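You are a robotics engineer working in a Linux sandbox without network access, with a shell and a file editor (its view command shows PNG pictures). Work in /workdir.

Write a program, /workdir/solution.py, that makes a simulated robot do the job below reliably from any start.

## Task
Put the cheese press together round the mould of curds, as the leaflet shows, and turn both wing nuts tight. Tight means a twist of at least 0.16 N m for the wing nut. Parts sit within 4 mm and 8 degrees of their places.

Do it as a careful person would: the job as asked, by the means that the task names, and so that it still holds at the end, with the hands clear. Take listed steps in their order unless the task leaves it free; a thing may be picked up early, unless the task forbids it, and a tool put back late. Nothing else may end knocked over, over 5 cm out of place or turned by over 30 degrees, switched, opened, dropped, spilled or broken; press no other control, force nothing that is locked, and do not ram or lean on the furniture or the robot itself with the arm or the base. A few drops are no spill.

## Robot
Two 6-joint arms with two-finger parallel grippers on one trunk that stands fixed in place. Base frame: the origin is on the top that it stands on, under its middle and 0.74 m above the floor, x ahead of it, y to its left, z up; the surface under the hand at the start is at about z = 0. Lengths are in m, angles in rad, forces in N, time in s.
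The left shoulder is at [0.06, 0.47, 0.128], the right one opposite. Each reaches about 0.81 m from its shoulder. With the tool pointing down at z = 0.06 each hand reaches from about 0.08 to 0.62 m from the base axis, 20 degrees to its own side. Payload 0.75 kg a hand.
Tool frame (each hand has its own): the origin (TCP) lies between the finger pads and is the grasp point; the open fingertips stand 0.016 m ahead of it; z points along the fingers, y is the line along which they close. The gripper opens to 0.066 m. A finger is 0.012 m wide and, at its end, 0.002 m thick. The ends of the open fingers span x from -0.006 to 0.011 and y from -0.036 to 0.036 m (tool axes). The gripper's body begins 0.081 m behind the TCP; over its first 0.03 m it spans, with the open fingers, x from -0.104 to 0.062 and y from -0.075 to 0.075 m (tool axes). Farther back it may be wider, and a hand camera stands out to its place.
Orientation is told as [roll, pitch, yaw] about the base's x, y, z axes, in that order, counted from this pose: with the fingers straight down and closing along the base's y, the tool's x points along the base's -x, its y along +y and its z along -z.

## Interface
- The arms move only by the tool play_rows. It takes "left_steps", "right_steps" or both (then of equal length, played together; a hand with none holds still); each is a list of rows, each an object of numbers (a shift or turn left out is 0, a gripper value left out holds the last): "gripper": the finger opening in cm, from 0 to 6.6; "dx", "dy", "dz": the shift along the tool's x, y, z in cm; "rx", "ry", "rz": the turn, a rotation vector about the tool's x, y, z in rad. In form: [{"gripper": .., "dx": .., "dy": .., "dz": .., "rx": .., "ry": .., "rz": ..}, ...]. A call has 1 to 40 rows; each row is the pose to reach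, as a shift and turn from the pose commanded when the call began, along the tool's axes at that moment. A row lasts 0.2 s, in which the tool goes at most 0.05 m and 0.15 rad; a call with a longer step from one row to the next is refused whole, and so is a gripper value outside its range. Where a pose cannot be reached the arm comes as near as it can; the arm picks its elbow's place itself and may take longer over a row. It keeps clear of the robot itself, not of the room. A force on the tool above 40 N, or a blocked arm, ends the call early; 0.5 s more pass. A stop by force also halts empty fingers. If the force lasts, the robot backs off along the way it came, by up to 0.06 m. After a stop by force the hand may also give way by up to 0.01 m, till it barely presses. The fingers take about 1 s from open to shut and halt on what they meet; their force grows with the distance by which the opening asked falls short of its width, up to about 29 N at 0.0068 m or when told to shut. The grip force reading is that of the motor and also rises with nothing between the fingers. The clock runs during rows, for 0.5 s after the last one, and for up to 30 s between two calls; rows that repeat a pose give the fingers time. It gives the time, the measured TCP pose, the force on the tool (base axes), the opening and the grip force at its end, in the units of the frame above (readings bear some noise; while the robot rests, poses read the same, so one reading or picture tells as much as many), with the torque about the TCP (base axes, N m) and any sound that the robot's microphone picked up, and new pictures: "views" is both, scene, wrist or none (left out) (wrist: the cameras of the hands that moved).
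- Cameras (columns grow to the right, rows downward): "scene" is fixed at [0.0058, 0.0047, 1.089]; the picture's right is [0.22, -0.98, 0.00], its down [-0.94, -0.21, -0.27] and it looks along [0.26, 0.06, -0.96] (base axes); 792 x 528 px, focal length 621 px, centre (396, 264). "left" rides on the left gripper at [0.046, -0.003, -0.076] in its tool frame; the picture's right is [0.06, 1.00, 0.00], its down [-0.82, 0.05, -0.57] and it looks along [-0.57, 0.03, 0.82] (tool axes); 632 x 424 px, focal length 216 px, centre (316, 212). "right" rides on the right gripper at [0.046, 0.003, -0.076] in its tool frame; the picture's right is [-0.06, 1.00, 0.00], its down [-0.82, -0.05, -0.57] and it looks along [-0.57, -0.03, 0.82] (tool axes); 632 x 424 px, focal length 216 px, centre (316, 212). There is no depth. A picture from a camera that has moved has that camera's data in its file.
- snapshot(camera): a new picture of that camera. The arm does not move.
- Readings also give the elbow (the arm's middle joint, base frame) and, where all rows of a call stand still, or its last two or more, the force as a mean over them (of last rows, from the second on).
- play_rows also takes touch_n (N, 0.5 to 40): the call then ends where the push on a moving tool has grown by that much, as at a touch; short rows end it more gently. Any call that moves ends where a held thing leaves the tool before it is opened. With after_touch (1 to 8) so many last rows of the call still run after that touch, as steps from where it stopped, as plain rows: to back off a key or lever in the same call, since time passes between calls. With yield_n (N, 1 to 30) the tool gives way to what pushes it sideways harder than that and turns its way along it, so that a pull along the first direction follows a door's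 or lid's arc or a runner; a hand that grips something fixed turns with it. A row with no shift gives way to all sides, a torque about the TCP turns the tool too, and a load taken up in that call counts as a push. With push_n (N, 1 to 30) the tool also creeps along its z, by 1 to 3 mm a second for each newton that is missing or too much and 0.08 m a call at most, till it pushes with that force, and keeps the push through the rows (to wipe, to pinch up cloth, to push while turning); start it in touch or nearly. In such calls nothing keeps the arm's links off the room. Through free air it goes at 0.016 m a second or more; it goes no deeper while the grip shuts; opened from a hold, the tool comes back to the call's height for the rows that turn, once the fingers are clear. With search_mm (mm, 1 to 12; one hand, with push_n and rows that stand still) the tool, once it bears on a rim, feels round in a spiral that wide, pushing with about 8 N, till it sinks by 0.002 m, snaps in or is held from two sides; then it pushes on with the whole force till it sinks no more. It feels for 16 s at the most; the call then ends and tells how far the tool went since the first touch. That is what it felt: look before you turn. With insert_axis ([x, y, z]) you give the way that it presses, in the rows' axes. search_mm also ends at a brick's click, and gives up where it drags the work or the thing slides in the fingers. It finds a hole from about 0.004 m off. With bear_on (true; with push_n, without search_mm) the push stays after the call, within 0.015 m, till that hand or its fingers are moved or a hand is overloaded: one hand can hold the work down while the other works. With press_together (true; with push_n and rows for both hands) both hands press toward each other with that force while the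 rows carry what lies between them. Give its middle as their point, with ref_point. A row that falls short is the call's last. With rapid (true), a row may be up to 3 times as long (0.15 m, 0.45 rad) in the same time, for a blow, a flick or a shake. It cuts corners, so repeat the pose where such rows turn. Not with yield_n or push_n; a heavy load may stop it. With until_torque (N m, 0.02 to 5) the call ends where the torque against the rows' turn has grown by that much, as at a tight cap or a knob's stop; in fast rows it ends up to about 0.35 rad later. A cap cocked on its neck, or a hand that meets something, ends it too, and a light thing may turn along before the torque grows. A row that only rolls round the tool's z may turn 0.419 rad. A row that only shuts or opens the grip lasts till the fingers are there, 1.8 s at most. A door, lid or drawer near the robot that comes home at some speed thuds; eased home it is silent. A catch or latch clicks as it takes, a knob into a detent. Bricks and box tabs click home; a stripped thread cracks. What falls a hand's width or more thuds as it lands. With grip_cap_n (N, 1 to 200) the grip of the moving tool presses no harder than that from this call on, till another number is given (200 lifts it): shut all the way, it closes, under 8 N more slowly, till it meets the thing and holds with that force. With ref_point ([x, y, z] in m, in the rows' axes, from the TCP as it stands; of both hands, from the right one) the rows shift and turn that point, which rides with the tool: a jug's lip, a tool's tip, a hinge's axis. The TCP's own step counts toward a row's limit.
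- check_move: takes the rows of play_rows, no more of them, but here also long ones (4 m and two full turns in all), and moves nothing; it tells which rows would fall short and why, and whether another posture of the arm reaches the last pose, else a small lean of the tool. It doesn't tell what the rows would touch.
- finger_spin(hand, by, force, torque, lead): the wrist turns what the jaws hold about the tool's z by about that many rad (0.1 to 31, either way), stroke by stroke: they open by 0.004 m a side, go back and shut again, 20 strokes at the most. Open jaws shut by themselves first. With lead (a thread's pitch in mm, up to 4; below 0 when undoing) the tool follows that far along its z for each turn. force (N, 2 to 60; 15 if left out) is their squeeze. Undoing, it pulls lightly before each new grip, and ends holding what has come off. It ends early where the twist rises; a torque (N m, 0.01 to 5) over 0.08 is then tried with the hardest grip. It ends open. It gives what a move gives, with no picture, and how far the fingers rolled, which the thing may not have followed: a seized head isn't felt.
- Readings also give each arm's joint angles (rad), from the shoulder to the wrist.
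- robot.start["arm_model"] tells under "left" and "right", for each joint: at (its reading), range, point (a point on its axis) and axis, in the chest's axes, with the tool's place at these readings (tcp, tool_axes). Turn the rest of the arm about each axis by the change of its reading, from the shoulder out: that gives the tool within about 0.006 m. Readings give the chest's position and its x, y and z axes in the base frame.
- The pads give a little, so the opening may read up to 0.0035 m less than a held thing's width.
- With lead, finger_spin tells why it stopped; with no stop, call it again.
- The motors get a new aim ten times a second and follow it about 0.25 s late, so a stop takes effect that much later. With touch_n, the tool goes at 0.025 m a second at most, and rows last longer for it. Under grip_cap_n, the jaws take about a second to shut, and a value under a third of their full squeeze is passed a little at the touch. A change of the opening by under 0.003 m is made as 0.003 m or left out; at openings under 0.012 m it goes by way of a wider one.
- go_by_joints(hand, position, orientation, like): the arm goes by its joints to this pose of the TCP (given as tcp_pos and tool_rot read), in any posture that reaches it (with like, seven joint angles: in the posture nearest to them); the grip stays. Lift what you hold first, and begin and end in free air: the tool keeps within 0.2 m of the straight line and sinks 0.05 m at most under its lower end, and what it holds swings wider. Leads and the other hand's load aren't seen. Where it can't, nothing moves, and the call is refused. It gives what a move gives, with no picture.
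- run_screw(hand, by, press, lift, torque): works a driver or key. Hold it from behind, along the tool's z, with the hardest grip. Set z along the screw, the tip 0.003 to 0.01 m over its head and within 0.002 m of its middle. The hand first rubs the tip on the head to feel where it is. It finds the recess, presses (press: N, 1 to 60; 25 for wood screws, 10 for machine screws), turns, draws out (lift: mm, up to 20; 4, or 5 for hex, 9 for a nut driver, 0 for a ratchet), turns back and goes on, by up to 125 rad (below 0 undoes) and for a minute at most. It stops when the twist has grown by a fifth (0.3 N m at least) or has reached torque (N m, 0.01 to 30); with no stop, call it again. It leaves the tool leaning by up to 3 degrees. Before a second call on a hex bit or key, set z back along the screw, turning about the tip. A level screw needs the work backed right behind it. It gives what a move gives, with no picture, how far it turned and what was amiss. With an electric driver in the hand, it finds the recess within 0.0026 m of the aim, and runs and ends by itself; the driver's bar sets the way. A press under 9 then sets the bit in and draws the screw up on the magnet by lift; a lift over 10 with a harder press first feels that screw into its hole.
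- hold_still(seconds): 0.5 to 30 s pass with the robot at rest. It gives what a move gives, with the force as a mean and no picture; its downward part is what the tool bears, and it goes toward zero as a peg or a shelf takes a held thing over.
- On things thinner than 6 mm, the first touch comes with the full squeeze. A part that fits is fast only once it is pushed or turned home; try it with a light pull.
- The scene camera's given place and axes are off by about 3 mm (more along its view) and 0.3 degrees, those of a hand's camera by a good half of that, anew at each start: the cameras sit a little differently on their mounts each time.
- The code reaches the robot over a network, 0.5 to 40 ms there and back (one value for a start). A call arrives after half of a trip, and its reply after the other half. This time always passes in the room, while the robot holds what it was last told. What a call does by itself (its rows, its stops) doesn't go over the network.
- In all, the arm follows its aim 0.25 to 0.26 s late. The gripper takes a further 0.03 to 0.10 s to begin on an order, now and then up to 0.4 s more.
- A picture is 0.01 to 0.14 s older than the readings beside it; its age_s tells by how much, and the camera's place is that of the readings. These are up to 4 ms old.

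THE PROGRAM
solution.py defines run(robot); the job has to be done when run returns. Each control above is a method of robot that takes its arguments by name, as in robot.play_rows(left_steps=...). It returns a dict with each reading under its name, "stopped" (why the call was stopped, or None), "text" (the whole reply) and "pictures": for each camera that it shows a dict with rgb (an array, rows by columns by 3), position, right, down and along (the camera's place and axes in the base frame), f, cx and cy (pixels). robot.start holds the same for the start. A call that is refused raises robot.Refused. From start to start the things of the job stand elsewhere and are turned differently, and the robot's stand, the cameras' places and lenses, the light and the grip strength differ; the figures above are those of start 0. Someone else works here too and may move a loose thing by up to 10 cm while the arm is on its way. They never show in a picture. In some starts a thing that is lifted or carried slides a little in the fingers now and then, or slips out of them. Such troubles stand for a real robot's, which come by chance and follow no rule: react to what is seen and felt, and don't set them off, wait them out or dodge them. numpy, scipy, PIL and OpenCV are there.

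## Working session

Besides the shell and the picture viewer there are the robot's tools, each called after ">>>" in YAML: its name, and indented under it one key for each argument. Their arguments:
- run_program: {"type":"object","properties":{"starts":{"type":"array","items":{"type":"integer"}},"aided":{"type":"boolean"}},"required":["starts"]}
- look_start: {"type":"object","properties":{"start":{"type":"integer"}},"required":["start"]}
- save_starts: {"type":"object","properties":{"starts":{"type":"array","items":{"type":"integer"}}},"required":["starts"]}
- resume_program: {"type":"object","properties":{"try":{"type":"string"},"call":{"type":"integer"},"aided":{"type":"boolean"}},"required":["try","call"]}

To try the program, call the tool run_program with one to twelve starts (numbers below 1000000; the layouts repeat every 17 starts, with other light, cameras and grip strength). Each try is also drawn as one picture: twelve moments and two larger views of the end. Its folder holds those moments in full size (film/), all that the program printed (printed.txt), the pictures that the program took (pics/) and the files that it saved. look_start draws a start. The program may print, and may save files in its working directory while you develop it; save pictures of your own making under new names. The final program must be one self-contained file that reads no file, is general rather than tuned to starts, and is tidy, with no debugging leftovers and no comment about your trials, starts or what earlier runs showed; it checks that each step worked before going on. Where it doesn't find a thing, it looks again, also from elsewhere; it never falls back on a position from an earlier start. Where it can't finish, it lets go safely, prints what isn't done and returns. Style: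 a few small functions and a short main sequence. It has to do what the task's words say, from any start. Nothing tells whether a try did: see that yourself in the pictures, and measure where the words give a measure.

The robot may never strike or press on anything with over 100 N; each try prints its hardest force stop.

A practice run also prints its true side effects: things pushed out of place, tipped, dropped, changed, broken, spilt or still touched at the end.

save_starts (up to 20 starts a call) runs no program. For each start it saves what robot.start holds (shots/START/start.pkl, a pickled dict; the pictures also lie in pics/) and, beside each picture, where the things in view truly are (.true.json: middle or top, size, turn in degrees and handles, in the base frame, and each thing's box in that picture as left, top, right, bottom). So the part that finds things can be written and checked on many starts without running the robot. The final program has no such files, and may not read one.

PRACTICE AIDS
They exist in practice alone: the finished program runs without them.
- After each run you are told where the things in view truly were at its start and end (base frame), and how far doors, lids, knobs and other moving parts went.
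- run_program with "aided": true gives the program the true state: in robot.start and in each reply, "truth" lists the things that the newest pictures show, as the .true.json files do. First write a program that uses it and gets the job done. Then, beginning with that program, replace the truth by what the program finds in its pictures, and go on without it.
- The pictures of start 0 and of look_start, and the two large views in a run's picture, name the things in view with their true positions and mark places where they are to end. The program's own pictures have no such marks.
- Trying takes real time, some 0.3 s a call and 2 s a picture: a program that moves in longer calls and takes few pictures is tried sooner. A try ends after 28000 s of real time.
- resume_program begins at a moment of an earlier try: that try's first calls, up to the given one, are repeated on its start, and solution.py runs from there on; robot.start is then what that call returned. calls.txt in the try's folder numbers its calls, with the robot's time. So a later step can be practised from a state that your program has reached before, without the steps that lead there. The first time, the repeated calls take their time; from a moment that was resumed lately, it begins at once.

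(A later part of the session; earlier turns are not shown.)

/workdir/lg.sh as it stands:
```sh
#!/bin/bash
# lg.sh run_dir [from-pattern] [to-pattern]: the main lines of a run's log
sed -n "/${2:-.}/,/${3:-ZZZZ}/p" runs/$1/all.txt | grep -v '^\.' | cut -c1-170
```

```bash
cd /workdir && cat src/h_handle.py
```

```text
# ---------------------------------------------------------------- picking up and putting down

# How each part may be gripped: the jaws' direction on it (degrees), the place (x, y), how low the
# fingertips go, how much of the fingers bears on it, its width there and the opening beforehand (mm).
GRIP_PLACES = {
    "tray": [(0, 0, side * 61.2, 3.5, 9, 3, 24, -side * 4.5) for side in (1, -1)],
    "dish": [(0, 0, side * 54.3, 12.5, 9.5, 3.5, 24) for side in (1, -1)],
    "mould": [(0, 0, side * 50.2, 56, 14, 3, 24) for side in (1, -1)],
    "follower": [(0, 0, 0, 14, 15, 26, 48)],
    "block": [(0, 0, 0, 15, 18, 48, 66)],
    "bar": [(0, x, 0, 5, 15, 36, 48) for x in (0, -25, 25, -55, 55)],
    "gauge": [(0, 0, 0, 52, 16, 8, 30), (90, 0, 0, 52, 16, 24, 44)],
    "spring": [(0, 0, 0, 14, 16, 19, 36)],
    "collar": [(0, 0, 0, 1, 7, 25, 42)],
    "nut": [(90, 0, 0, 9.5, 10, 40, 56)],
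}
TILTS = np.array([0, 12, 22, 32, 42, 52, 65, 78, -15, -30, -45, -55, -70]) * DEG
HOVER = 0.035


class Grip:
    """A way to hold a part: the hand's pose on it, the part's width there and the opening beforehand."""

    def __init__(self, tilt, direction, x, y, low, depth, width, opening, bank=0, rest=np.eye(4)):
        height = low + depth / 2 * np.cos(tilt) + 4.9 * abs(np.sin(tilt))
        R = turn(X * bank * DEG) @ turn(-Y * tilt) @ DOWN
        on_part = inv(rest) @ upright([0, 0, 0], direction * DEG) @ pose(np.array([x, y, height]) * MM, R)
        self.T = on_part @ pose(np.array([-PAD_X, 0, depth / 2 - 16]) * MM)
        self.cost = 1.2 * tilt ** 2 + 0.5 * (tilt < 0) + abs(x) / 40
        self.width, self.opening = width * MM, opening * MM


GRIPS = {kind: [Grip(tilt, *numbers) for tilt in TILTS for numbers in ways] for kind, ways in GRIP_PLACES.items()}
# More grips for parts that lie on their side, good only for moving them on the table.
TABLE_GRIPS = {kind: [Grip(tilt * DEG, *GRIP_PLACES[kind][0]) for tilt in (90, 110, -90, -110)] for kind in ("spring", "nut")}
TABLE_GRIPS["nut"] += [Grip(tilt * DEG, 90 - side * 90, 0, side * 5.6, 2, 9, 10.8, 44, rest=RESTS["nut"][0])
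                       for tilt in (0, 15, -15) for side in (1, -1)]
Carry = namedtuple("Carry", "cost arm grip start end")


def turns(kind, fitted=False):
    """The turns about its own axis that make no difference to a loose or a fitted part."""
    step = 15 if kind in ROUND or (kind == "nut" and fitted) else 180
    return [upright([0, 0, 0], angle * DEG) for angle in range(0, 360, step)]


def best_hold(arm, obstacles, hands, opening, rise):
    """The cost of the best of some hand poses from which the hand can also rise that far, and that pose."""
    strains = [max(arm.strain(hand), arm.strain(moved(hand, Z * rise))) for hand in hands]
    best = (np.inf, None)
    for n in np.argsort(strains):
        if strains[n] >= best[0]:
            break
        bodies = [arm.body(moved(hands[n], Z * rise * share), opening) for share in (0, 0.5, 1)]
        bulk = [body[:len(HAND_SKIN)] for body in bodies]
        room = min(*map(obstacles.distance, bulk), bulk[0][:, 2].min())
        cost = strains[n] + 0.01 / max(room, 1e-6)
        if room > 0.005 and cost < best[0] and bodies[0][:, 2].min() > 0 and min(map(obstacles.distance, bodies)) > 0.0015:
            best = (cost, hands[n])
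    return best


def holds(room, part, T, rise=HOVER, fitted=False, among=None):
    """For each arm and grip that can hold a part at pose T, the cost and the hand's pose."""
    nest = [p for p in room.parts if fitted and (part.kind, p.kind) in (("dish", "tray"), ("follower", "mould"))]
    obstacles, found = Obstacles(room.fixed + room.things(part, *nest), table=False), {}
    grips = GRIPS[part.kind] + ([] if fitted else TABLE_GRIPS.get(part.kind, []))
    for arm, grip in itertools.product(room.arms, grips) if among is None else among:
        cost, hand = best_hold(arm, obstacles, [T @ twist @ grip.T for twist in turns(part.kind, fitted)], grip.opening, rise)
        if hand is not None:
            found[arm, grip] = cost + grip.cost / 2 + room.failed.count((arm, grip)), hand
    return found


def carries(starts, ends):
    """The ways to carry a part between two places, given its holds at both; the best first."""
    found = [Carry(starts[key][0] + 1.5 * ends[key][0], *key, starts[key][1], ends[key][1]) for key in starts if key in ends]
    return sorted(found, key=lambda carry: carry.cost)


def free_places(room, part):
    """Poses in which a part may rest on the table, well clear of everything."""
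    obstacles = Obstacles(room.fixed + room.things(part), table=False)
    for _ in range(0 if part.kind == "gauge" else 3000):
        x, y, yaw = room.random.uniform([0.05, -0.45, -np.pi], [0.5, 0.45, np.pi])
        T = upright([x, y, 0], yaw) @ RESTS.get(part.kind, [np.eye(4)])[0]
        if obstacles.distance(apply(T, part.skin)) > 0.035:
            yield T


def relays(room, part, starts, ends):
    """Carries to free places on the table from which a part can go on with another grip or arm; the best first."""
    found = []
    for T in itertools.islice(free_places(room, part), 150):
        middle = holds(room, part, T, among={**starts, **ends})
        for there, on in zip(carries(starts, middle)[:1], carries(middle, ends)):
            found.append(there._replace(cost=there.cost + on.cost))
        if len(found) == 10:
            break
    return sorted(found, key=lambda carry: carry.cost)


def has_way(room, part, carry, rise):
    """Whether the arm can get to a part and carry it on."""
    arm, above = carry.arm, moved(carry.start, Z * HOVER)
    if not room.route(arm, arm.hand, above, carry.grip.opening):
        return False
    arm.held, arm.grasp, before = part, inv(carry.start) @ part.T, part.T
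    way = room.route(arm, above, moved(carry.end, Z * rise), carry.grip.width)
    arm.held, part.T = None, before
    return bool(way)


IN_HAND = np.array([2 * MM] * 3 + [3 * DEG] * 3)


def adopted(part, seen):
    """A part's pose as seen; a round part keeps the turn about its axis that it had."""
    if part.kind not in ROUND:
        return seen
    return moved(part.T, seen[:3, 3] - part.T[:3, 3], np.cross(part.T[:3, 2], seen[:3, 2]))


def confirm(room, arm, part):
    """Corrects the place of a part that rests near the hand, by a look at it."""
    view = arm.look()
    fit = locate(view, part.shape, part.T, ON_TABLE, 20, room.things(part))
    note("pick", arm, view, part, fit)
    if fit.weakest < 0.42:
        raise Setback("the %s is not where it was" % part.kind)
    step = change(part.T, adopted(part, fit.T))
    part.T = moved(part.T, step[:3], Z * step[5])


def in_hand(room, arm):
    """Checks by the hand's own camera how the part lies in the fingers; a clear change is taken over."""
    part, view = arm.held, arm.look()
    others = room.things(part)
    fit = locate(view, part.shape, part.T, IN_HAND, 14, others)
    note("in hand", arm, view, part, fit)
    seen = adopted(part, fit.T)
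    if fit.weakest > 0.5 and norm(change(part.T, seen) / IN_HAND) > 1:
        arm.grasp = inv(arm.hand) @ seen


def take(room, arm, part, hand, grip):
    """Lowers the open fingers round a part to that hand pose, shuts them and lifts it."""
    arm.go(moved(hand, Z * 0.02))
    arm.settle(moved(hand, Z * 0.018), 1.2 * MM)
    left = arm.sink(hand, 3 * MM)
    if left > 4.5 * MM:
        raise Setback("the fingers do not get round the %s" % part.kind)
    arm.settle(moved(hand, Z * max(left, 0)), 0.7 * MM, tries=5)
    say("at grasp", mm(change(arm.hand, hand)), level=2)
    arm.grasp = inv(arm.hand) @ part.T
    arm.grasp[1, 3] = (inv(hand) @ part.T)[1, 3]
    arm.set_gap(0.0)
    check_grip(arm, grip.width, part.kind)
    arm.held = part
    arm.go(moved(arm.hand, Z * HOVER), 0.01)
    check_grip(arm, grip.width, part.kind)
    in_hand(room, arm)


def pick(room, part, carry):
    """Takes a part off the table."""
    arm, on_part = carry.arm, inv(part.T) @ carry.start
    room.park(arm.other)
    room.travel(arm, moved(carry.start, Z * HOVER), carry.grip.opening)
    confirm(room, arm, part)
    arm.go(moved(part.T @ on_part, Z * 0.02))
    confirm(room, arm, part)
    arm.origin = part.T
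    take(room, arm, part, part.T @ on_part, carry.grip)


def check_grip(arm, width, name):
    say("gap", arm.gap, width, level=2)
    if not -0.005 < arm.gap - width < 0.004:
        raise Setback("the %s is not in the fingers as it should be" % name)


def let_go(arm):
    """Opens the fingers and takes them up and away."""
    arm.relax()
    arm.held = None
    arm.set_gap(min(OPEN, arm.gap + 0.014))
    arm.go(moved(arm.hand, Z * HOVER), 0.01)


def set_down(room, arm, T):
    """Puts the held part down on the table at pose T."""
    part, hand = arm.held, T @ inv(arm.grasp)
    room.travel(arm, moved(hand, Z * HOVER))
    arm.go(moved(hand, Z * 0.012))
    arm.sink(moved(hand, -Z * 0.003), 2 * MM)
    part.T, part.checked = T, False
    let_go(arm)


# ---------------------------------------------------------------- fitting a part

SHAKE = np.repeat([3 * MM, 0.6 * DEG], 3)
ROUGH = np.repeat([5 * MM, 1.7 * DEG], 3)
SEATED = np.array([1.2 * MM, 1.2 * MM, 0.5 * MM, 0.3 * DEG, 0.3 * DEG, 0.3 * DEG])
CARRIED = np.array([2.5 * MM, 2.5 * MM, 2 * MM, 1.2 * DEG, 1.2 * DEG, 1.5 * DEG])
PECKS = [np.zeros(3), *ring(1.8, 0)[::4] * MM]


def telling(room, camera, part):
    """What a camera would learn about where a part is relative to the base, as an information matrix."""
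    own, base = (Outline(camera, p.shape, p.T, room.things(p)).linearise(camera, p.T)[1] for p in (part, room.base))
    shift, eye = own[:, :3], np.vstack([own[:, 6:], base[:, 6:]])
    coupled = shift.T @ own[:, 6:]
    information = shift.T @ shift - coupled @ inv(eye.T @ eye + np.diag(ROUGH ** -2)) @ coupled.T
    ray = unit(part.T[:3, 3] - camera.T[:3, 3])
    across = np.eye(3) - np.outer(ray, ray)
    return across @ information @ across / 9 * (len(base) > 110)


def lookout(room, arm, part, known):
    """Moves an arm to where its camera adds most to what is known about a part's place, unless it is there."""
    def doubt(T):
        return np.trace(inv(known + telling(room, Camera(arm.lens, T @ arm.mount, arm.hiders(T)), part))[:2, :2])

    point, near = apply(part.T, part.skin.mean(0)) - 0.02 * Z, 0.11 + 0.4 * part.size
    poses = itertools.islice(viewpoints(room, arm, point, (0.1, 1.0), (near, near + 0.18)), 30)
    options, present = sorted(((doubt(T), T) for T in poses), key=lambda option: option[0]), doubt(arm.hand)
    say("   lookout", len(options), "now %.1f" % (present ** .5 * 1e3), np.array([d for d, _ in options[:4]]) ** .5 * 1e3, level=2)
    room.travel_to_any(arm, [T for doubt, T in options[:8] if doubt < 0.8 * present])


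def press_view(room, arm):
    """A look at the press, with the camera's pose corrected by where the base shows; None if it does not."""
    view = arm.look()
    for reach in (0, 15, 45):
        fit = locate(view, BASE, room.base.T, ROUGH, reach, room.things(room.base))
        say("   base in view", mm(change(room.base.T, fit.T)), "%.2f/%d" % (fit.support, fit.count), level=2)
        if fit.support > 0.66 and fit.count > 100:
            if has_moved(room.base.T, fit.T):
                room.move_base(levelled(fit.T, 0))
            view.T = room.base.T @ inv(fit.T) @ view.T
            return view
    return None


def press_views(room, part):
    """Two views from different sides of a part on or over the press, by the arms that are free."""
    room.things()
    free = sorted((arm for arm in room.arms if not arm.held), key=lambda arm: norm((arm.hand - part.T)[:3, 3]))
    views, known = [], np.diag(CARRIED[:3] ** -2)
    for arm in (free * 4)[:4]:
        lookout(room, arm, part, known)
        known = known + telling(room, Camera(arm.lens, arm.hand @ arm.mount, arm.hiders(arm.hand)), part)
        if view := press_view(room, arm):
            views.append((view, inv(room.base.T) @ view.T))
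        if len(views) == 2:
            for view, on_base in views:
                view.T = room.base.T @ on_base
            return [view for view, _ in views]
    raise Setback("the base does not show where it should be")


def measure(room, part):
    """Finds how a part lies on or over the base, and checks the parts under it; tells whether it showed."""
    views = press_views(room, part)
    parts = [*room.fitted(), part]
    fits = [Fit(p.shape, p.T, CARRIED if p is part else SEATED * (1e-3 if p is room.base else 1)) for p in parts]
    for p, fit in zip(parts[1:], fits[1:]):
        search(views, fit, room.things(p))
    refine(views, fits, room.things(*parts), shake=SHAKE)
    note_all(room, views, parts, fits)
    for p, fit in zip(parts[1:-1], fits[1:-1]):
        if fit.weakest > 0.55 and fit.count > 150:
            p.seat = levelled(inv(room.base.T) @ adopted(p, fit.T), p.seat[2, 3])
    room.move_base(room.base.T)
    if fits[-1].support < 0.4:
        return False
    part.T = adopted(part, fits[-1].T)
    for arm in room.arms:
        if arm.held is part:
            arm.grasp = inv(arm.hand) @ part.T
    return True


def lined_up(room, arm, planned, place, height):
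    """The hand pose near the planned one that holds the part over a place on the base, at that height."""
    T = inv(room.base.T) @ planned @ arm.grasp
    yaw = bearing(T[:, 0]) - (wrap(bearing(T[:, 0]), np.pi) if arm.held.kind in ("bar", "gauge") else 0)
    return room.base.T @ upright([*place[:2, 3], height], yaw) @ inv(arm.grasp)


def sits(room, part, seat, within):
    """Whether a part lies at its seat on the base."""
    T = inv(room.base.T) @ part.T
    return norm(T[:2, 3] - seat[:2, 3]) < within and abs(T[2, 3] - seat[2, 3]) < 3.5 * MM and lean(T) < 5 * DEG


def lower(arm, entry, seated):
    """Lowers the held part through the hand poses at its guide's entry and at its seat; tells whether it got there.

    Wherever it comes to bear too soon, it is lifted a little and tried beside that spot.
    """
    depth, above = entry[2, 3] - seated[2, 3], 0.004
    for shift in PECKS:
        arm.settle(moved(entry, shift + Z * above), 0.7 * MM)
        left = arm.sink(moved(entry, shift - Z * 0.006), 1.5 * MM) + depth - 0.006
        if left < depth - 0.005:
            left = arm.sink(moved(seated, shift - Z * MM), 3 * MM) - MM
        say("   peck", shift[:2] * 1e3, "left %.1f" % (left * 1e3))
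        if left < 3 * MM:
            return True
        above = left - depth + 0.004
    return False


def catch_thread(arm, entry, seated):
    """Sets the held nut on its rod, here and there, till a light pull shows that the thread holds it."""
    for shift in PECKS:
        arm.settle(moved(entry, shift + Z * 0.001), 0.7 * MM)
        arm.settle(moved(entry, shift + Z * 0.004), 0.5 * MM)
        left = arm.sink(moved(seated, shift - Z * 0.006), 1 * MM)
        report(LAST["room"], arm, fresh=True)
        start, edges = arm.hand, arm.edges
        for k in range(PULLS):
            arm.steer(moved(start, Z * 0.002))
            say("   pull", (arm.hand - start)[:3, 3] * 1e3, arm.force)
        arm.edges = edges
        say("   peck", shift[:2] * 1e3, "left %.1f" % (left * 1e3))
        if left > 1.5 * MM and arm.hand[2, 3] - start[2, 3] < 1.3 * MM:
            return True
    return False


PULLS = 3


def insert(room, arm, planned, step):
    """Brings the held part to its seat."""
    part, guide = arm.held, next(part for part in room.fitted() if part.kind == step.guide)

    def at(height, place=None):
        return lined_up(room, arm, planned, guide.seat @ step.seat if place is None else place, height)

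    room.travel(arm, at(step.entry + HOVER))
    for _ in range(4):
        in_hand(room, arm)
        arm.go(at(step.entry + 0.012))
        arm.settle(at(step.entry + 0.009), 1.5 * MM)
        if measure(room, part):
            report(room, arm)
            if (catch_thread if part.kind == "nut" else lower)(arm, at(step.entry), at(step.seat[2, 3], step.seat)):
                return
        room.things()
        arm.go(moved(arm.hand, Z * (step.entry + 0.025 - part.T[2, 3])), 0.01)
    raise Setback("the %s does not go in" % part.kind)


def place(room, carry, step):
    """Seats the held part, lets go of it and looks whether it sits well; if not, it is taken and seated again."""
    arm, part = carry.arm, carry.arm.held
    for within in (2.5 * MM, 3.2 * MM, 4 * MM):
        if not arm.held:
            hand = part.T @ inv(arm.grasp)
            room.travel(arm, moved(hand, Z * HOVER), carry.grip.opening)
            take(room, arm, part, hand, carry.grip)
        insert(room, arm, carry.end, step)
        room.things()
        part.T = room.base.T @ upright(step.seat[:3, 3], bearing((inv(room.base.T) @ part.T)[:, 0]))
        let_go(arm)
        if not (measure(room, part) or measure(room, part)):
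            raise Setback("the %s does not show where it was put" % part.kind)
        report(room, arm, part)
        if sits(room, part, step.seat, within):
            part.seat = levelled(inv(room.base.T) @ part.T, step.seat[2, 3])
            room.move_base(room.base.T)
            return
    raise Setback("the %s does not sit in its place" % part.kind)
```

```bash
cd /workdir && cat src/i_nuts.py src/j_drag.py src/k_main.py dev/common.py dev/e12.py
```

```text
# ---------------------------------------------------------------- turning the wing nuts

ON_HUB = pose([0, 0, 0.0195], DOWN)
ON_ROD = np.array([2 * MM, 2 * MM, 0.3 * MM, 0.3 * DEG, 0.3 * DEG, 10 * DEG])
PITCH, HUB, WIDE = 1.25 * MM, 15.4 * MM, 0.056
ROLL_END, OVER = 1.6, 0.027


def roll_to(arm, angle, gap=None, step=0.35, **options):
    """Turns the wrist alone till its reading is about that angle."""
    by = angle - arm.aim[5]
    count = int(abs(by) / step) + 1
    arm.play([arm.aim + np.eye(6)[5] * by * (k + 1) / count for k in range(count)], gap, **options)


def over_nut(arm, nut):
    """The hand pose that takes a nut by its hub from above, with the wrist wound back."""
    hands = [nut.T @ twist @ ON_HUB for twist in turns("nut")]
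    return min(hands, key=lambda T: abs(arm.solve(T)[5] - (ROLL_END - np.pi + 0.4)))


def see_nut(room, arm, nut):
    """The nut's pose by a look from the hand over it."""
    view = arm.look()
    fits = [locate(view, nut.shape, moved(nut.T, spin=Z * yaw * DEG), ON_ROD, 0, room.things(nut)) for yaw in (0, -25, 25)]
    fit = max(fits, key=lambda fit: fit.support)
    note("nut", arm, view, nut, fit, level=2)
    if fit.support < 0.45:
        raise Setback("a wing nut does not show where it should be")
    return levelled(fit.T, nut.T[2, 3])


def centre_on(room, arm, nut):
    """Finds the nut from two opposite sides, so that the errors of the two looks cancel."""
    start, first = arm.aim[5], see_nut(room, arm, nut)
    roll_to(arm, start + np.pi)
    half = change(first, see_nut(room, arm, nut)) / 2
    roll_to(arm, start)
    nut.T = moved(first, half[:3], half[3:])


def stroke(arm, nut):
    """Turns a nut on by half a turn, or till it is tight; tells whether it is."""
    arm.settle(over_nut(arm, nut), 0.8 * MM)
    arm.set_gap(0.0)
    check_grip(arm, HUB, "wing nut")
    start, tight, seen = arm.q[5], False, []
    parts = 2 if nut.T[2, 3] > 0.192 else 6
    for k in range(parts):
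        roll_to(arm, start + np.pi * (k + 1) / parts)
        seen.append("%.2f/%.0f" % (arm.torque[2], (arm.aim[5] - arm.q[5]) * 1e3))
        if abs(arm.torque[2]) > 0.45:
            tight = True
            break
    turned = arm.q[5] - start
    nut.T = moved(nut.T, -Z * PITCH * turned / (2 * np.pi), -Z * turned)
    say("   z %.1f gap %.1f" % (nut.T[2, 3] * 1e3, arm.gap * 1e3), *seen, arm.force.round())
    arm.set_gap(WIDE)
    roll_to(arm, arm.solve(over_nut(arm, nut))[5])
    return tight


def turn_nut(room, nut, strokes):
    """Turns a nut on by that many strokes at most; tells after how many it was tight, or None."""
    arm, tight = min(room.arms, key=lambda arm: norm((arm.shoulder - nut.T[:3, 3])[:2])), None
    room.park(arm.other)
    room.travel(arm, moved(over_nut(arm, nut), Z * OVER), WIDE)
    centre_on(room, arm, nut)
    arm.settle(moved(over_nut(arm, nut), Z * 0.02), 1.5 * MM)
    arm.sink(over_nut(arm, nut), 3 * MM)
    for count in range(strokes):
        if stroke(arm, nut):
            tight = count
        slip = change(nut.T, see_nut(room, arm, nut))
        nut.T = moved(nut.T, spin=slip[3:])
        nut.seat = inv(room.base.T) @ nut.T
        say("      seen", mm(slip)[[0, 1, 5]].round(1), np.round(true_rel(room, nut), 0) if true_rel(room, nut) is not None else None)
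        if tight is not None:
            break
    arm.go(moved(arm.hand, Z * OVER), 0.01)
    return tight


def tighten(room):
    """Turns both nuts down by turns, so that the bar stays level, till neither goes any farther."""
    nuts = [part for part in room.fitted() if part.kind == "nut"]
    for round_ in range(12):
        done = [turn_nut(room, nut, 14 if round_ == 0 else 6) for nut in nuts]
        checkpoint(room, "round")
        if done == [0, 0]:
            return
    raise Setback("the wing nuts do not come tight")



# ---------------------------------------------------------------- sliding the press

RODS = np.array([[ROD_X, 0, 0], [-ROD_X, 0, 0]])
EASY_REACH, NEAR_ENOUGH = 0.475, 0.028
TRAIL_LENGTH = 0.225
BACK = pose([0, 0, -0.035])


def out_of_reach(room, T):
    """By how much, with the base at pose T, a rod is too far away for a hand to stand upright over it."""
    return max(min(norm((rod - arm.shoulder)[:2]) for arm in room.arms) for rod in apply(T, RODS)) - EASY_REACH


def out_of_place(room, T):
    """How far, with the base at pose T, a rod is from where it stood at first."""
    return norm(apply(T, RODS) - apply(room.home, RODS), axis=1).max()


def dragged(T, rod, shift):
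    """The base's pose once one of its rods has been moved by a small shift."""
    out = unit(T[:3, :3] @ rod)
    spun = moved(T, spin=np.cross(out, shift) / TRAIL_LENGTH)
    return moved(spun, apply(T, rod) + shift - apply(spun, rod))


def drags(room, excess):
    """Straight moves of a rod that lessen an excess and touch nothing: cost, rod, the base's poses; the best first."""
    press = room.fitted()
    obstacles = Obstacles(room.fixed + room.things(*press), table=False)
    points = np.vstack([apply(part.seat, part.skin[::2]) for part in press])
    needed, found = min(0.015, obstacles.distance(apply(room.base.T, points)) - 2 * MM), []
    for rod, angle in itertools.product(RODS, np.arange(0, 360, 8) * DEG):
        poses, best = [room.base.T], excess(room, room.base.T) - 0.01
        while len(poses) < 22 and best > 0:
            poses = poses + [dragged(poses[-1], rod, 0.01 * turn(Z * angle)[:, 0])]
            clearance, left = obstacles.distance(apply(poses[-1], points)), excess(room, poses[-1])
            if clearance < needed:
                break
            if left < best:
                best = left
                found.append((max(left, 0) + 0.001 * len(poses) - 0.5 * clearance, rod, poses))
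    return sorted(found, key=lambda drag: drag[0])


def rod_hold(room, rod, poses):
    """The arm and the hand pose that best hold a rod low down all along a drag; None if there is none."""
    press, options = room.fitted(), []
    start = apply(poses[0], rod) + 0.058 * Z
    around = Obstacles(room.fixed + room.things(*press))
    own = Obstacles([(part.shape, part.seat) for part in press])
    for arm, heading, tilt in itertools.product(room.arms, np.arange(-120, 121, 15) * DEG, np.array([52, 60, 70]) * DEG):
        hand = arm.posed([*arm.stance(pose(start))[:3], heading, 0, tilt]) @ pose([-PAD_X * MM, 0, -0.007])
        stages = [(moved(hand, apply(T, rod) - apply(poses[0], rod)), T) for T in poses[::4] + poses[-1:]]
        stages += [(H @ BACK, T) for H, T in (stages[0], stages[-1])]
        strain = max(arm.strain(H) for H, _ in stages)
        if strain < np.inf:
            bodies = [(arm.body(H, 0.03), T) for H, T in stages]
            clearance = min(min(around.distance(body), own.distance(apply(inv(T), body))) for body, T in bodies)
            if clearance > 0.006:
                options.append((strain + 0.02 / clearance, arm, hand))
    return min(options, key=lambda option: option[0])[1:] if options else None


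def plan_drag(room, excess):
    """The best drag for which an arm can hold the rod: arm, hand pose, rod, the base's poses."""
    for _, rod, poses in drags(room, excess)[:150]:
        if hold := rod_hold(room, rod, poses):
            return *hold, rod, poses
    raise Setback("there is no room to slide the press")


def slide_press(room, excess):
    """Slides the press by one of its rods till an excess, out_of_reach or out_of_place, is small."""
    for _ in range(5):
        look_round(room)
        if excess(room, room.base.T) < NEAR_ENOUGH:
            return
        arm, hand, rod, poses = plan_drag(room, excess)
        say("## drag", arm.side, "%.3f > %.3f" % (excess(room, poses[0]), excess(room, poses[-1])), len(poses), np.degrees(arm.stance(hand)[3:]))
        room.travel(arm, hand @ BACK, 0.03)
        arm.go(hand, 0.01)
        arm.settle(hand, 1.5 * MM)
        arm.set_gap(0.0)
        check_grip(arm, 7.5 * MM, "rod")
        arm.go(moved(hand, apply(poses[-1], rod) - apply(poses[0], rod)), 0.005)
        say("   dragged", (arm.hand - hand)[:3, 3] * 1e3, arm.force)
        arm.relax()
        room.move_base(poses[min(round(norm((arm.hand - hand)[:2, 3]) / 0.01), len(poses) - 1)])
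        arm.set_gap(0.03)
        arm.go(arm.hand @ BACK, 0.01)
    raise Setback("the press does not slide as it should")

# ---------------------------------------------------------------- the job

Step = namedtuple("Step", "kind guide seat entry")
# The leaflet's order: each part, what guides it, where it sits on the base (x, z) and the height from which it is guided (mm).
STEPS = [[Step(kind, guide, pose([x * MM, 0, z * MM]), entry * MM) for x in xs] for kind, guide, xs, z, entry in (
    ("tray", "base", [0], 30, 38), ("dish", "base", [0], 33, 43), ("mould", "dish", [0], 38, 55),
    ("follower", "mould", [0], 86, 108), ("block", "follower", [0], 98, 116), ("bar", "base", [0], 132, 199.2),
    ("gauge", "bar", [0], 132, 152), ("spring", "base", [88, -88], 152, 199.2),
    ("collar", "base", [88, -88], 182, 199.2), ("nut", "base", [88, -88], 198, 199.2))]


def is_done(room, step):
    return any(part.kind == step.kind and norm(part.seat[:2, 3] - step.seat[:2, 3]) < 0.03 for part in room.fitted())


def choose(room, steps):
    """Pairs the loose parts with the open steps; returns the easiest pair and the part's holds at both places."""
    parts = find(room, steps[0].kind)
    starts = {part: holds(room, part, part.T) for part in parts}
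    ends = [holds(room, parts[0], room.base.T @ step.seat, step.entry - step.seat[2, 3] + HOVER, True) for step in steps]

    def cost(pair):
        return min([carry.cost for carry in carries(starts[pair[0]], ends[pair[1]])] + [30])

    pairings = [list(zip(parts, order)) for order in itertools.permutations(range(len(steps)), len(parts))]
    part, n = min(min(pairings, key=lambda pairs: sum(map(cost, pairs))), key=cost)
    return part, steps[n], starts[part], ends[n]


def fit_parts(room, steps):
    """Fits the parts of one kind; one that no grip takes all the way is first put down elsewhere."""
    for _ in range(3 * len(steps)):
        if not (steps := [step for step in steps if not is_done(room, step)]):
            return
        look_round(room)
        part, step, starts, ends = choose(room, steps)
        rise = step.entry - step.seat[2, 3] + HOVER
        direct = next((carry for carry in carries(starts, ends)[:8] if has_way(room, part, carry, rise)), None)
        carry = direct or next((carry for carry in relays(room, part, starts, ends) if has_way(room, part, carry, HOVER)), None)
        if not carry:
            break
        note_plan(part, carry, direct)
        rest = carry.end @ inv(carry.start) @ part.T
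        room.failed.append((carry.arm, carry.grip))
        pick(room, part, carry)
        if direct:
            place(room, carry, step)
        else:
            set_down(room, carry.arm, rest)
        room.failed.pop()
        checkpoint(room, part.kind)
    raise Setback("no way is found to bring the %s to its place" % steps[0].kind)


def get_ready(room):
    """Lifts both hands out of the way and finds where their cameras sit."""
    for arm in room.arms:
        arm.nudge(Z * 0.05)
        arm.reset(arm.posed(PARKED))
        arm.find_mount([arm.lens, arm.picture()])


def make_safe(room):
    """Draws the hands back from whatever they were doing, and puts back a part that is still held."""
    for arm in room.arms:
        part = arm.held
        if part and arm.gap > 1.2 * MM:
            over_press = norm((part.T - room.base.T)[:2, 3]) < 0.11
            arm.nudge(Z * max(ROD_TOP + 0.03 - part.T[2, 3] if over_press else 0, 0.02))
            arm.reset(arm.hand)
            room.park(arm.other)
            set_down(room, arm, arm.origin)
        elif norm(arm.hand[:3, 3] - arm.posed(PARKED)[:3, 3]) > 0.03:
            arm.held = None
            arm.set_gap(min(OPEN, arm.gap + 0.014))
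            arm.nudge(Z * 0.015 - 0.03 * arm.hand[:3, 2])
            arm.reset(arm.hand)


def persist(room, action, *arguments):
    """Tries an action till it works, six times at most."""
    for attempt in range(6):
        try:
            if attempt:
                make_safe(room)
            return action(room, *arguments)
        except (Setback, room.robot.Refused) as setback:
            print("Setback:", setback)
            note_setback(room)
    raise Setback("it went wrong again and again")

import pickle, time
np.set_printoptions(precision=2,suppress=True,linewidth=200)
NAMES={'cheese press base':'base','drip tray':'tray','draining dish':'dish','curd mould':'mould','wooden follower':'follower','pusher block':'block','pressure bar':'bar','pressure gauge':'gauge','press spring':'spring','brass collar':'collar','wing nut':'nut'}
def truths(r): return [(NAMES[t['name']],t) for t in r.get('truth',[]) if t['name'] in NAMES]
def truth_pose(t): return upright([*t['centre'][:2],t['foot_top_z'][0]],t['yaw']*DEG)
def mm(d): return np.r_[d[:3]*1e3,d[3:]/DEG]
LOG=[]; VERB=0; LAST={"limit":5}
def say(*a,level=1):
    if level<=VERB: print(*a)
    LAST.setdefault('all',[]).append('.'*(level>1)+' '.join(map(str,a)))
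def keep(view): return dict(image=cv2.imencode('.png',view.image.astype(np.uint8))[1],camera=view.T,f=view.f,centre=view.centre,table=view.table,front=[([(q.corners,q.colour,q.flat) for q in sh],T) for sh,T in view.front])
def note(tag,arm,view,part,fit,level=2):
    say('[%d] %s %s: moved'%(len(LOG),tag,part.kind),mm(change(part.T,fit.T)),'sup %.2f/%.2f n %d'%(fit.support,fit.weakest,fit.count),level=level if fit.weakest>.5 else 1)
    LOG.append(dict(tag=tag,views=[keep(view)],fits=[(part.kind,part.T.copy(),fit.T)],others=[(p.kind,p.T.copy()) for p in LAST['room'].parts if p is not part]))
def note_all(room,views,parts,fits):
    say('[%d] %d views'%(len(LOG),len(views)),' '.join('%s %.2f/%.2f/%d'%(p.kind[:3],f.support,f.weakest,f.count) for p,f in zip(parts,fits)),'moved',mm(change(parts[-1].T,fits[-1].T)),level=2 if fits[-1].weakest>.5 else 1)
    LOG.append(dict(tag='measure',truth=sum((truths(r) for r in room.robot.shots[::-1][:2]),[]),views=[keep(v) for v in views],fits=[(p.kind,p.T.copy(),f.T) for p,f in zip(parts,fits)],others=[(p.kind,p.T.copy()) for p in room.parts if p not in parts]))
def dump():
    pickle.dump(LOG,open('log.pkl','wb')); open('all.txt','w').write('\n'.join(LAST.get('all',[])))
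class Counter:
    def __init__(s,robot): s.r=robot; s.n=0; s.start=robot.start; s.Refused=robot.Refused; s.last=None; s.shots=[]
    def __getattr__(s,k):
        if k.startswith('__'): raise AttributeError(k)
        f=getattr(s.r,k)
        def call(**kw):
            s.n+=1; s.last=f(**kw)
            if k=='snapshot': s.shots=s.shots[-1:]+[s.last]
            return s.last
        return call
def checkpoint(room,tag):
    rb=room.robot; room.robot=None
    for a in room.arms: a.robot=None
    pickle.dump(dict(lens={a.side:dict(a.lens,rgb=np.zeros((424,632,1),np.uint8)) for a in room.arms},arms=[{k:v for k,v in vars(a).items() if k not in('held','other','lens')} for a in room.arms],scene_error=room.scene_error,home=room.home,held=[room.parts.index(a.held) if a.held else None for a in room.arms],parts=[(p.kind,p.T,p.seat) for p in room.parts],fixed=[([k for k in('CAMERA_POST','ARM_FOOT','HOLDER','LEAFLET') if globals()[k] is sh][0],T) for sh,T in room.fixed]),open('state_%d.pkl'%rb.n,'wb'))
    room.robot=rb
    for a in room.arms: a.robot=rb
    say('== %s call %d cpu %.0f'%(tag,rb.n,time.process_time()))
def restore(robot,data):
    LENS=data.get('lens') or {k:dict(f=216.,cx=316,cy=212,rgb=np.zeros((424,632,1),np.uint8)) for k in('left','right')}
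    room=Room.__new__(Room); room.robot=robot; room.random=np.random.default_rng(0)
    room.parts=[Part(k,T) for k,T,s in data['parts']]
    for p,(k,T,s) in zip(room.parts,data['parts']): p.seat=s
    room.base=room.parts[0]; room.fixed=[(globals()[sh],T) for sh,T in data['fixed']]; room.failed=[]; room.home=data.get('home',room.base.T); room.scene_error=data['scene_error']; room.arms=[]
    for d,h in zip(data['arms'],data['held']):
        a=Arm.__new__(Arm); a.edges=np.zeros((2,6)); vars(a).update(d); a.robot=robot; a.held=None if h is None else room.parts[h]; room.arms.append(a); a.lens=LENS[a.side]
    room.arms[1].other,room.arms[0].other=room.arms
    LAST['room']=room; return room
def aided_room(robot):
    room=LAST['room']=Room(robot)
    for a in room.arms:
        a.reset(a.posed(PARKED)); a.find_mount([robot.start['pictures'][a.side],a.picture()])
    sc=robot.snapshot(camera='scene')
    for n,t in truths(sc):
        T=truth_pose(t)
        if n=='nut': T=T@pose([0,0,.008],turn(X*np.pi/2))@pose([0,0,-.011])
        room.parts.append(Part(n,T))
        if n=='gauge': room.fixed.append((HOLDER,T))
    room.base=room.parts[0]; room.base.seat=np.eye(4); add_leaflet(room,sc)
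    return room
def true_rel(room,part):
    tr=sum((truths(r) for r in room.robot.shots[::-1][:2]),[])
    B=[t for n,t in tr if n=='base']; C=[t for n,t in tr if n==part.kind]
    if not B or not C: return None
    t=min(C,key=lambda t:norm(np.array(t['centre'])-part.T[:3,3])); B=truth_pose(B[0]); B[2,3]=0
    if abs(wrap(bearing(B[:,0])-bearing(room.base.T[:,0])))>1.5: B=B@upright([0,0,0],np.pi)
    return np.r_[apply(inv(B),t['centre'])[:2]*1e3,np.array(t['foot_top_z'])*1e3,wrap(t['yaw']*DEG-bearing(B[:,0]),np.pi)/DEG]
def report(room,arm,part=None,fresh=False):
    part=part or arm.held; room.things()
    if fresh: arm.other.picture()
    if not room.robot.shots or 'truth' not in room.robot.shots[-1]: return
    R=inv(room.base.T)@part.T; say('   believed',np.r_[R[:3,3]*1e3,R[:2,2]/DEG,wrap(bearing(R[:,0]),np.pi)/DEG].round(1),'true',np.round(true_rel(room,part),1) if true_rel(room,part) is not None else None)
def add_leaflet(room,r):
    for t in r['truth']:
        if t['name']=='leaflet': room.fixed.append((LEAFLET,upright([*t['centre'][:2],0],t['yaw']*DEG+np.pi/2)@pose([-.096,0,0])))
def truth_near(room,kind,T):
    C=[t for r in room.robot.shots[::-1][:1] for n,t in truths(r) if n==kind]
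    if not C: return 'unseen'
    c=apply(T,[0,0,.011*(kind=='nut')]); t=min(C,key=lambda t:norm(np.array(t['centre'][:2])-c[:2])); return '%.0f'%(norm(np.array(t['centre'][:2])-c[:2])*1e3)
def note_seen(room,view,part,score):
    near=view.f<400; d=truth_near(room,part.kind,part.T)
    say('[%d] %s %s'%(len(LOG),'near' if near else 'scene',part.kind),(part.T[:2,3]*1e3).round(),'lean %.0f score %.2f off %s'%(lean(part.T)/DEG,score,d),level=1 if score<.4+.1*near or d=='unseen' or int(d)>15 else 2)
    if near: LOG.append(dict(tag='seen',views=[keep(view)],fits=[(part.kind,part.T.copy(),part.T.copy())],others=[(p.kind,p.T.copy()) for p in room.parts if p is not part]))
def note_plan(part,c,direct):
    say('##',part.kind,c.arm.side,'cost %.1f'%c.cost,'pick',np.degrees(c.arm.stance(c.start)[3:]).round(),'put',np.degrees(c.arm.stance(c.end)[3:]).round(),'' if direct else 'RELAY')
def note_setback(room):
    import sys; LAST.setdefault('all',[]).append('SETBACK call %d log %d: %s'%(room.robot.n,len(LOG),sys.exc_info()[1]))
    LAST['setbacks']=LAST.get('setbacks',0)+1
    if LAST['setbacks']>LAST.get('limit',3): raise SystemError('too many setbacks')
def run(robot):
    robot=Counter(robot)
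    try:
        if 'STATE' in globals(): robot.n=CALL0; room=restore(robot,STATE)
        else: room=LAST['room']=Room(robot); get_ready(room); persist(room,survey); say('scene error',mm(change(np.eye(4),room.scene_error))); checkpoint(room,'surveyed')
        for steps in STEPS: persist(room,fit_parts,steps)
        persist(room,slide_press,out_of_reach); checkpoint(room,'drawn'); persist(room,tighten); checkpoint(room,'tight'); persist(room,slide_press,out_of_place)
    except (SystemError,Setback) as e: print('GAVE UP',e)
    finally: dump()
```

```bash
cd /workdir && cat show.py && cat t5.py && cat lay.py && ls runs/033_start16 | head -30 && ./lg.sh 033_start16 "== collar" | tail -70
```

```text
from dbg import *
import sys
def view_of(e):
    v=View(dict(f=e['f'],cx=e['centre'][0]+.5,cy=e['centre'][1]+.5,rgb=cv2.imdecode(e['image'],1)),e['camera'],table=e['table'])
    v.front=[([Solid(c/MM,col,h) for c,col,h in sh],T) for sh,T in e['front']]
    return v
def load(run): return pickle.load(open(sorted(glob.glob(f'runs/{run}/log.pkl') or glob.glob(f'runs/{run}*/log.pkl'))[0],'rb'))
def draw(v,things,others,z=1,box=None):
    box=box or (0,0,*v.size); im=np.array(crop(v.image.astype(np.uint8),box,z))
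    for i,(s,T) in enumerate(things):
        col=(255,0,255) if i==len(things)-1 else [(255,255,0),(0,255,255),(255,128,0)][i%3]
        for u in Outline(v,s,T,others+things[:i]+things[i+1:]).pixels:
            x,y=np.round((u+.5-box[:2])*z-.5).astype(int); cv2.circle(im,(int(x),int(y)),1 if z>1.5 else 0,col,-1)
    return im
def grid(ims,cols,name='v/s.png'):
    h=max(i.shape[0] for i in ims); w=max(i.shape[1] for i in ims)
    ims=[cv2.copyMakeBorder(i,0,h-i.shape[0],0,w-i.shape[1],cv2.BORDER_CONSTANT) for i in ims]
    while len(ims)%cols: ims.append(0*ims[0])
    cv2.imwrite(name,np.vstack([np.hstack(ims[i:i+cols]) for i in range(0,len(ims),cols)])[...,::-1])
if __name__=='__main__':
    # show.py run cols 12 13z80 ...   (zN: crop of N px half-size round the last fit)
    L=load(sys.argv[1]); ims=[]
    for a in sys.argv[3:]:
        i,_,half=a.partition('z'); i,_,only=i.partition('.'); e=L[int(i)]
        for j,ve in enumerate(e['views']):
            if only and str(j) not in only: continue
            v=view_of(ve); things=[(SHAPES[k],T) for k,G,T in e['fits']]; oth=[(SHAPES[k],T) for k,T in e['others']]
            if half:
                h=int(half); c=v.project(apply(things[-1][1],np.vstack([s.corners for s in things[-1][0]]).mean(0)))[0].clip(h,v.size-h).astype(int)
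                im=draw(v,things,oth,210/h,(c[0]-h,c[1]-h,c[0]+h,c[1]+h))
            else: im=draw(v,things,oth)
            cv2.putText(im,'%s.%d %s'%(i,j,e['fits'][-1][0]),(4,16),0,.55,(255,255,0),2); ims.append(im)
    grid(ims,int(sys.argv[2]))
from t2 import *
def job(s):
    room=room_of(s); out=[]; t0=time.time()
    for steps in STEPS:
        for st,p in zip(steps,room.loose(steps[0].kind)): p.seat=st.seat
    room.move_base(room.base.T)
    for ex in (out_of_reach,out_of_place):
      while ex(room,room.base.T)>NEAR_ENOUGH and len(out)<6:
        try: arm,hand,rod,poses=plan_drag(room,ex)
        except Setback as e: out.append('FAIL'); break
        r=room.route(arm,arm.posed(PARKED),hand@BACK,.03); room.move_base(poses[-1]); r2=room.route(arm,moved(hand,apply(poses[-1],rod)-apply(poses[0],rod))@BACK,arm.posed(PARKED),OPEN)
        out.append('%s %.3f>%.3f %dcm yaw%.0f %s %s'%(arm.side,ex(room,poses[0]),ex(room,poses[-1]),len(poses)-1,change(poses[0],poses[-1])[5]/DEG,np.degrees(arm.stance(hand)[3::2]).round(),(bool(r),bool(r2))))
    return '%d %s %.0fs'%(s,' | '.join(out),time.time()-t0)
if __name__=='__main__':
    for r in Pool(2).map(job,list(map(int,sys.argv[1:])) or range(17)): print(r)
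import json, numpy as np
def things(s):
    T={}
    for c in ['scene','left','right']:
        for t in json.load(open(f'shots/{s}/pics/000_{c}.true.json'))['things']:
            T[(t['name'],tuple(t['centre']))]=t
    return list(T.values())
if __name__=='__main__':
  for s in range(17):
    T=things(s)
    b=[t for t in T if 'base' in t['name']][0]
    c=np.array(b['centre'][:2]); a=np.radians(b['yaw']); u=np.array([np.cos(a),np.sin(a)])
    L=np.array([.06,.47]);R=np.array([.06,-.47])
    f=lambda p:'L%.3f R%.3f'%(np.linalg.norm(p-L),np.linalg.norm(p-R))
    worst=max((min(np.linalg.norm(np.array(t['centre'][:2])-S) for S in (L,R)),t['name']) for t in T if t['name'] not in('leaflet','cheese press base','dairy towel','garden cabbage'))
    near=min((min(np.linalg.norm(np.array(t['centre'][:2])-S) for S in (L,R)),t['name']) for t in T)
    print(s,c,b['yaw'],'centre',f(c),'| rod',f(c+.09*u),'| rod',f(c-.09*u), 'far part %.3f %s'%worst, 'near %.3f %s'%near)
  for z in (0,.03,.06,.1,.15,.18,.2,.22,.25): print(z,[round(np.sqrt(.605**2-(z+.2*np.cos(t)-.128)**2)+.2*np.sin(t),3) for t in np.radians([0,10,20,30,45,60,90])])
all.txt
calls.txt
film
film.png
log.pkl
pics
printed.txt
solution.py
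state_1093.pkl
state_111.pkl
state_1244.pkl
state_1248.pkl
state_168.pkl
state_272.pkl
state_340.pkl
state_396.pkl
state_474.pkl
state_52.pkl
state_531.pkl
state_604.pkl
state_679.pkl
state_732.pkl
state_795.pkl
state_844.pkl
state_975.pkl
[95] scene nut [ 482. -319.] lean 0 score 0.31 off 8
[95] scene nut [ 404. -513.] lean 0 score 0.19 off 209
[95] near nut [32. 50.] lean 0 score 0.37 off 298
[96] near nut [ 39. -45.] lean 0 score 0.27 off 317
[97] near nut [19. 52.] lean 90 score 0.22 off 302
[98] near nut [ 603. -361.] lean 0 score 0.23 off 136
[99] near nut [421. 129.] lean 0 score 0.48 off 103
[100] near nut [ 465. -314.] lean 90 score 0.26 off 8
[101] near nut [ 470. -310.] lean 90 score 0.44 off 5
## nut right cost 5.6 pick [-5.  0. -0.] put [-17.   0.   0.] RELAY
[102] pick nut: moved [ 3.48 -3.97  0.52  0.    0.02 -7.34] sup 0.57/0.44 n 80
[103] pick nut: moved [ 1.25 -0.7  -1.04  0.25 -0.24 -3.5 ] sup 0.61/0.46 n 89
== nut call 1093 cpu 426
## nut right cost 9.5 pick [-102.   -0.   -0.] put [93. -0.  0.] RELAY
SETBACK call 1111 log 108: the nut is not in the fingers as it should be
[108] near nut [ 216. -317.] lean 1 score 0.47 off 3
## nut right cost 2.3 pick [-28.  -0.  13.] put [ 4.  0. 12.] 
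[110] pick nut: moved [ 0.07  0.26 -0.6  -0.07 -0.08  0.44] sup 0.70/0.49 n 114
   believed [-88.7   1.7 207.4   2.2   2.   61.9] true [-88.1   2.5 205.  229.   60. ]
   believed [-87.9  -0.  200.2  -0.    0.   61.8] true [-88.    0.5 198.  220.   60. ]
   pull [-0.1  -0.01  0.68] [-3.4 -5.  -3.6]
   pull [ 0.16 -0.02  1.28] [-2.6 -2.8 -4.3]
   pull [0.15 0.35 2.66] [-3.  -3.1 -5.2]
   peck [0. 0.] left 8.2
   believed [-87.2  -2.1 205.   -0.1   0.1  61.7] true [-88.    0.5 198.  220.   60. ]
   pull [-0.17  0.05  1.73] [-0.9 -1.  -2.6]
   pull [-0.07  0.18  1.85] [-0.9  0.1 -0.4]
   pull [-0.07  0.18  1.85] [-2.2 -2.7 -3.8]
   peck [1.8 0. ] left 13.0
   believed [-86.3  -0.3 200.7  -0.3   0.2  61.8] true [-87.    0.5 198.  221.   55. ]
   pull [-0.21  0.26  3.83] [-3.3 -4.5 -4. ]
   pull [-0.53 -0.58  0.31] [4.2 6.4 6.7]
   pull [-0.24 -0.41  1.  ] [-1.8 -3.4 -4.3]
   peck [0.9  1.56] left 8.7
   believed [-88.   -0.5 199.2   3.6   0.4  61.2] true [-88.    0.5 198.  220.   54. ]
== nut call 1244 cpu 449
== drawn call 1248 cpu 449
   z 197.4 gap 15.0 0.17/19 0.17/11 [-3.  6. -3.]
      seen [ 2.2  0.3 -0.3] [ 88.  -0. 198. 220.  75.]
   z 196.8 gap 15.0 0.15/14 0.18/9 [-3.  4. -0.]
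      seen [1.7 0.2 0.4] [ 88.  -0. 197. 219.  76.]
   z 196.1 gap 15.0 0.15/12 0.18/12 [ 6. -5.  0.]
      seen [2.2 0.3 0.2] [ 88.  -0. 197. 219.  77.]
   z 195.5 gap 15.0 0.15/16 0.17/9 [-6.  7. -0.]
      seen [1.4 0.3 0.3] [ 88.  -0. 196. 218.  77.]
   z 194.9 gap 15.0 0.11/14 0.16/15 [-4.  7.  0.]
      seen [1.7 0.4 0.2] [ 88.  -0. 195. 217.  78.]
   z 194.3 gap 15.0 0.16/18 0.13/12 [ 3. -4.  1.]
      seen [-1.6  1.5 -0.1] [ 87.  -4. 195. 217.  77.]
   z 193.6 gap 15.0 0.11/13 0.11/14 [-8. 15.  0.]
      seen [-0.7  0.3 14.9] [ 88.   1. 194. 216.  82.]
SETBACK call 1332 log 124: row 1 steps farther than a row can; nothing moved
   z 193.0 gap 14.7 0.12/9 0.15/13 [2. 0. 0.]
      seen [ 0.4  1.8 -5.4] [ 88.   1. 193. 215.  83.]
   z 192.4 gap 14.7 0.14/14 0.15/10 [ 2. -0.  0.]
[127] nut nut: moved [-0.25  2.12 -0.15  0.31  0.3  -3.65] sup 0.62/0.47 n 121
      seen [-0.2  2.1 -3.7] [ 88.   1. 193. 215.  83.]
   z 191.8 gap 14.7 0.16/14 0.15/12 [-2.  3.  0.]
      seen [-0.5  2.5  1.6] [ 88.  -0. 192. 214.  89.]
   z 191.1 gap 14.0 0.10/15 0.18/9 0.13/9 0.19/12 0.15/13 0.12/7 [ 4. -4.  0.]
[129] nut nut: moved [-0.96  4.36  0.15  0.41  0.    0.53] sup 0.69/0.49 n 116
      seen [-1.   4.4  0.5] [ 87.  -6. 192. 214.  87.]
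   z 190.5 gap 15.4 0.13/11 0.15/12 0.15/11 0.15/14 0.15/14 0.24/9 [-2.  2.  5.]
[130] nut nut: moved [-0.14  1.02 -0.27  0.37 -0.01 16.35] sup 0.60/0.49 n 120
      seen [-0.1  1.  16.4] [ 88.  -0. 191. 213. -87.]
SETBACK call 1421 log 131: row 1 steps farther than a row can; nothing moved
   z 190.3 gap 14.0 0.29/17 1.02/34 [-2.  2.  6.]
[133] nut nut: moved [ 2.37  2.29 -0.14 -0.12  0.16 24.5 ] sup 0.53/0.48 n 114
      seen [ 2.4  2.3 24.5] [ 88.   6. 191. 213. -85.]
SETBACK call 1454 log 136: row 1 steps farther than a row can; nothing moved
```

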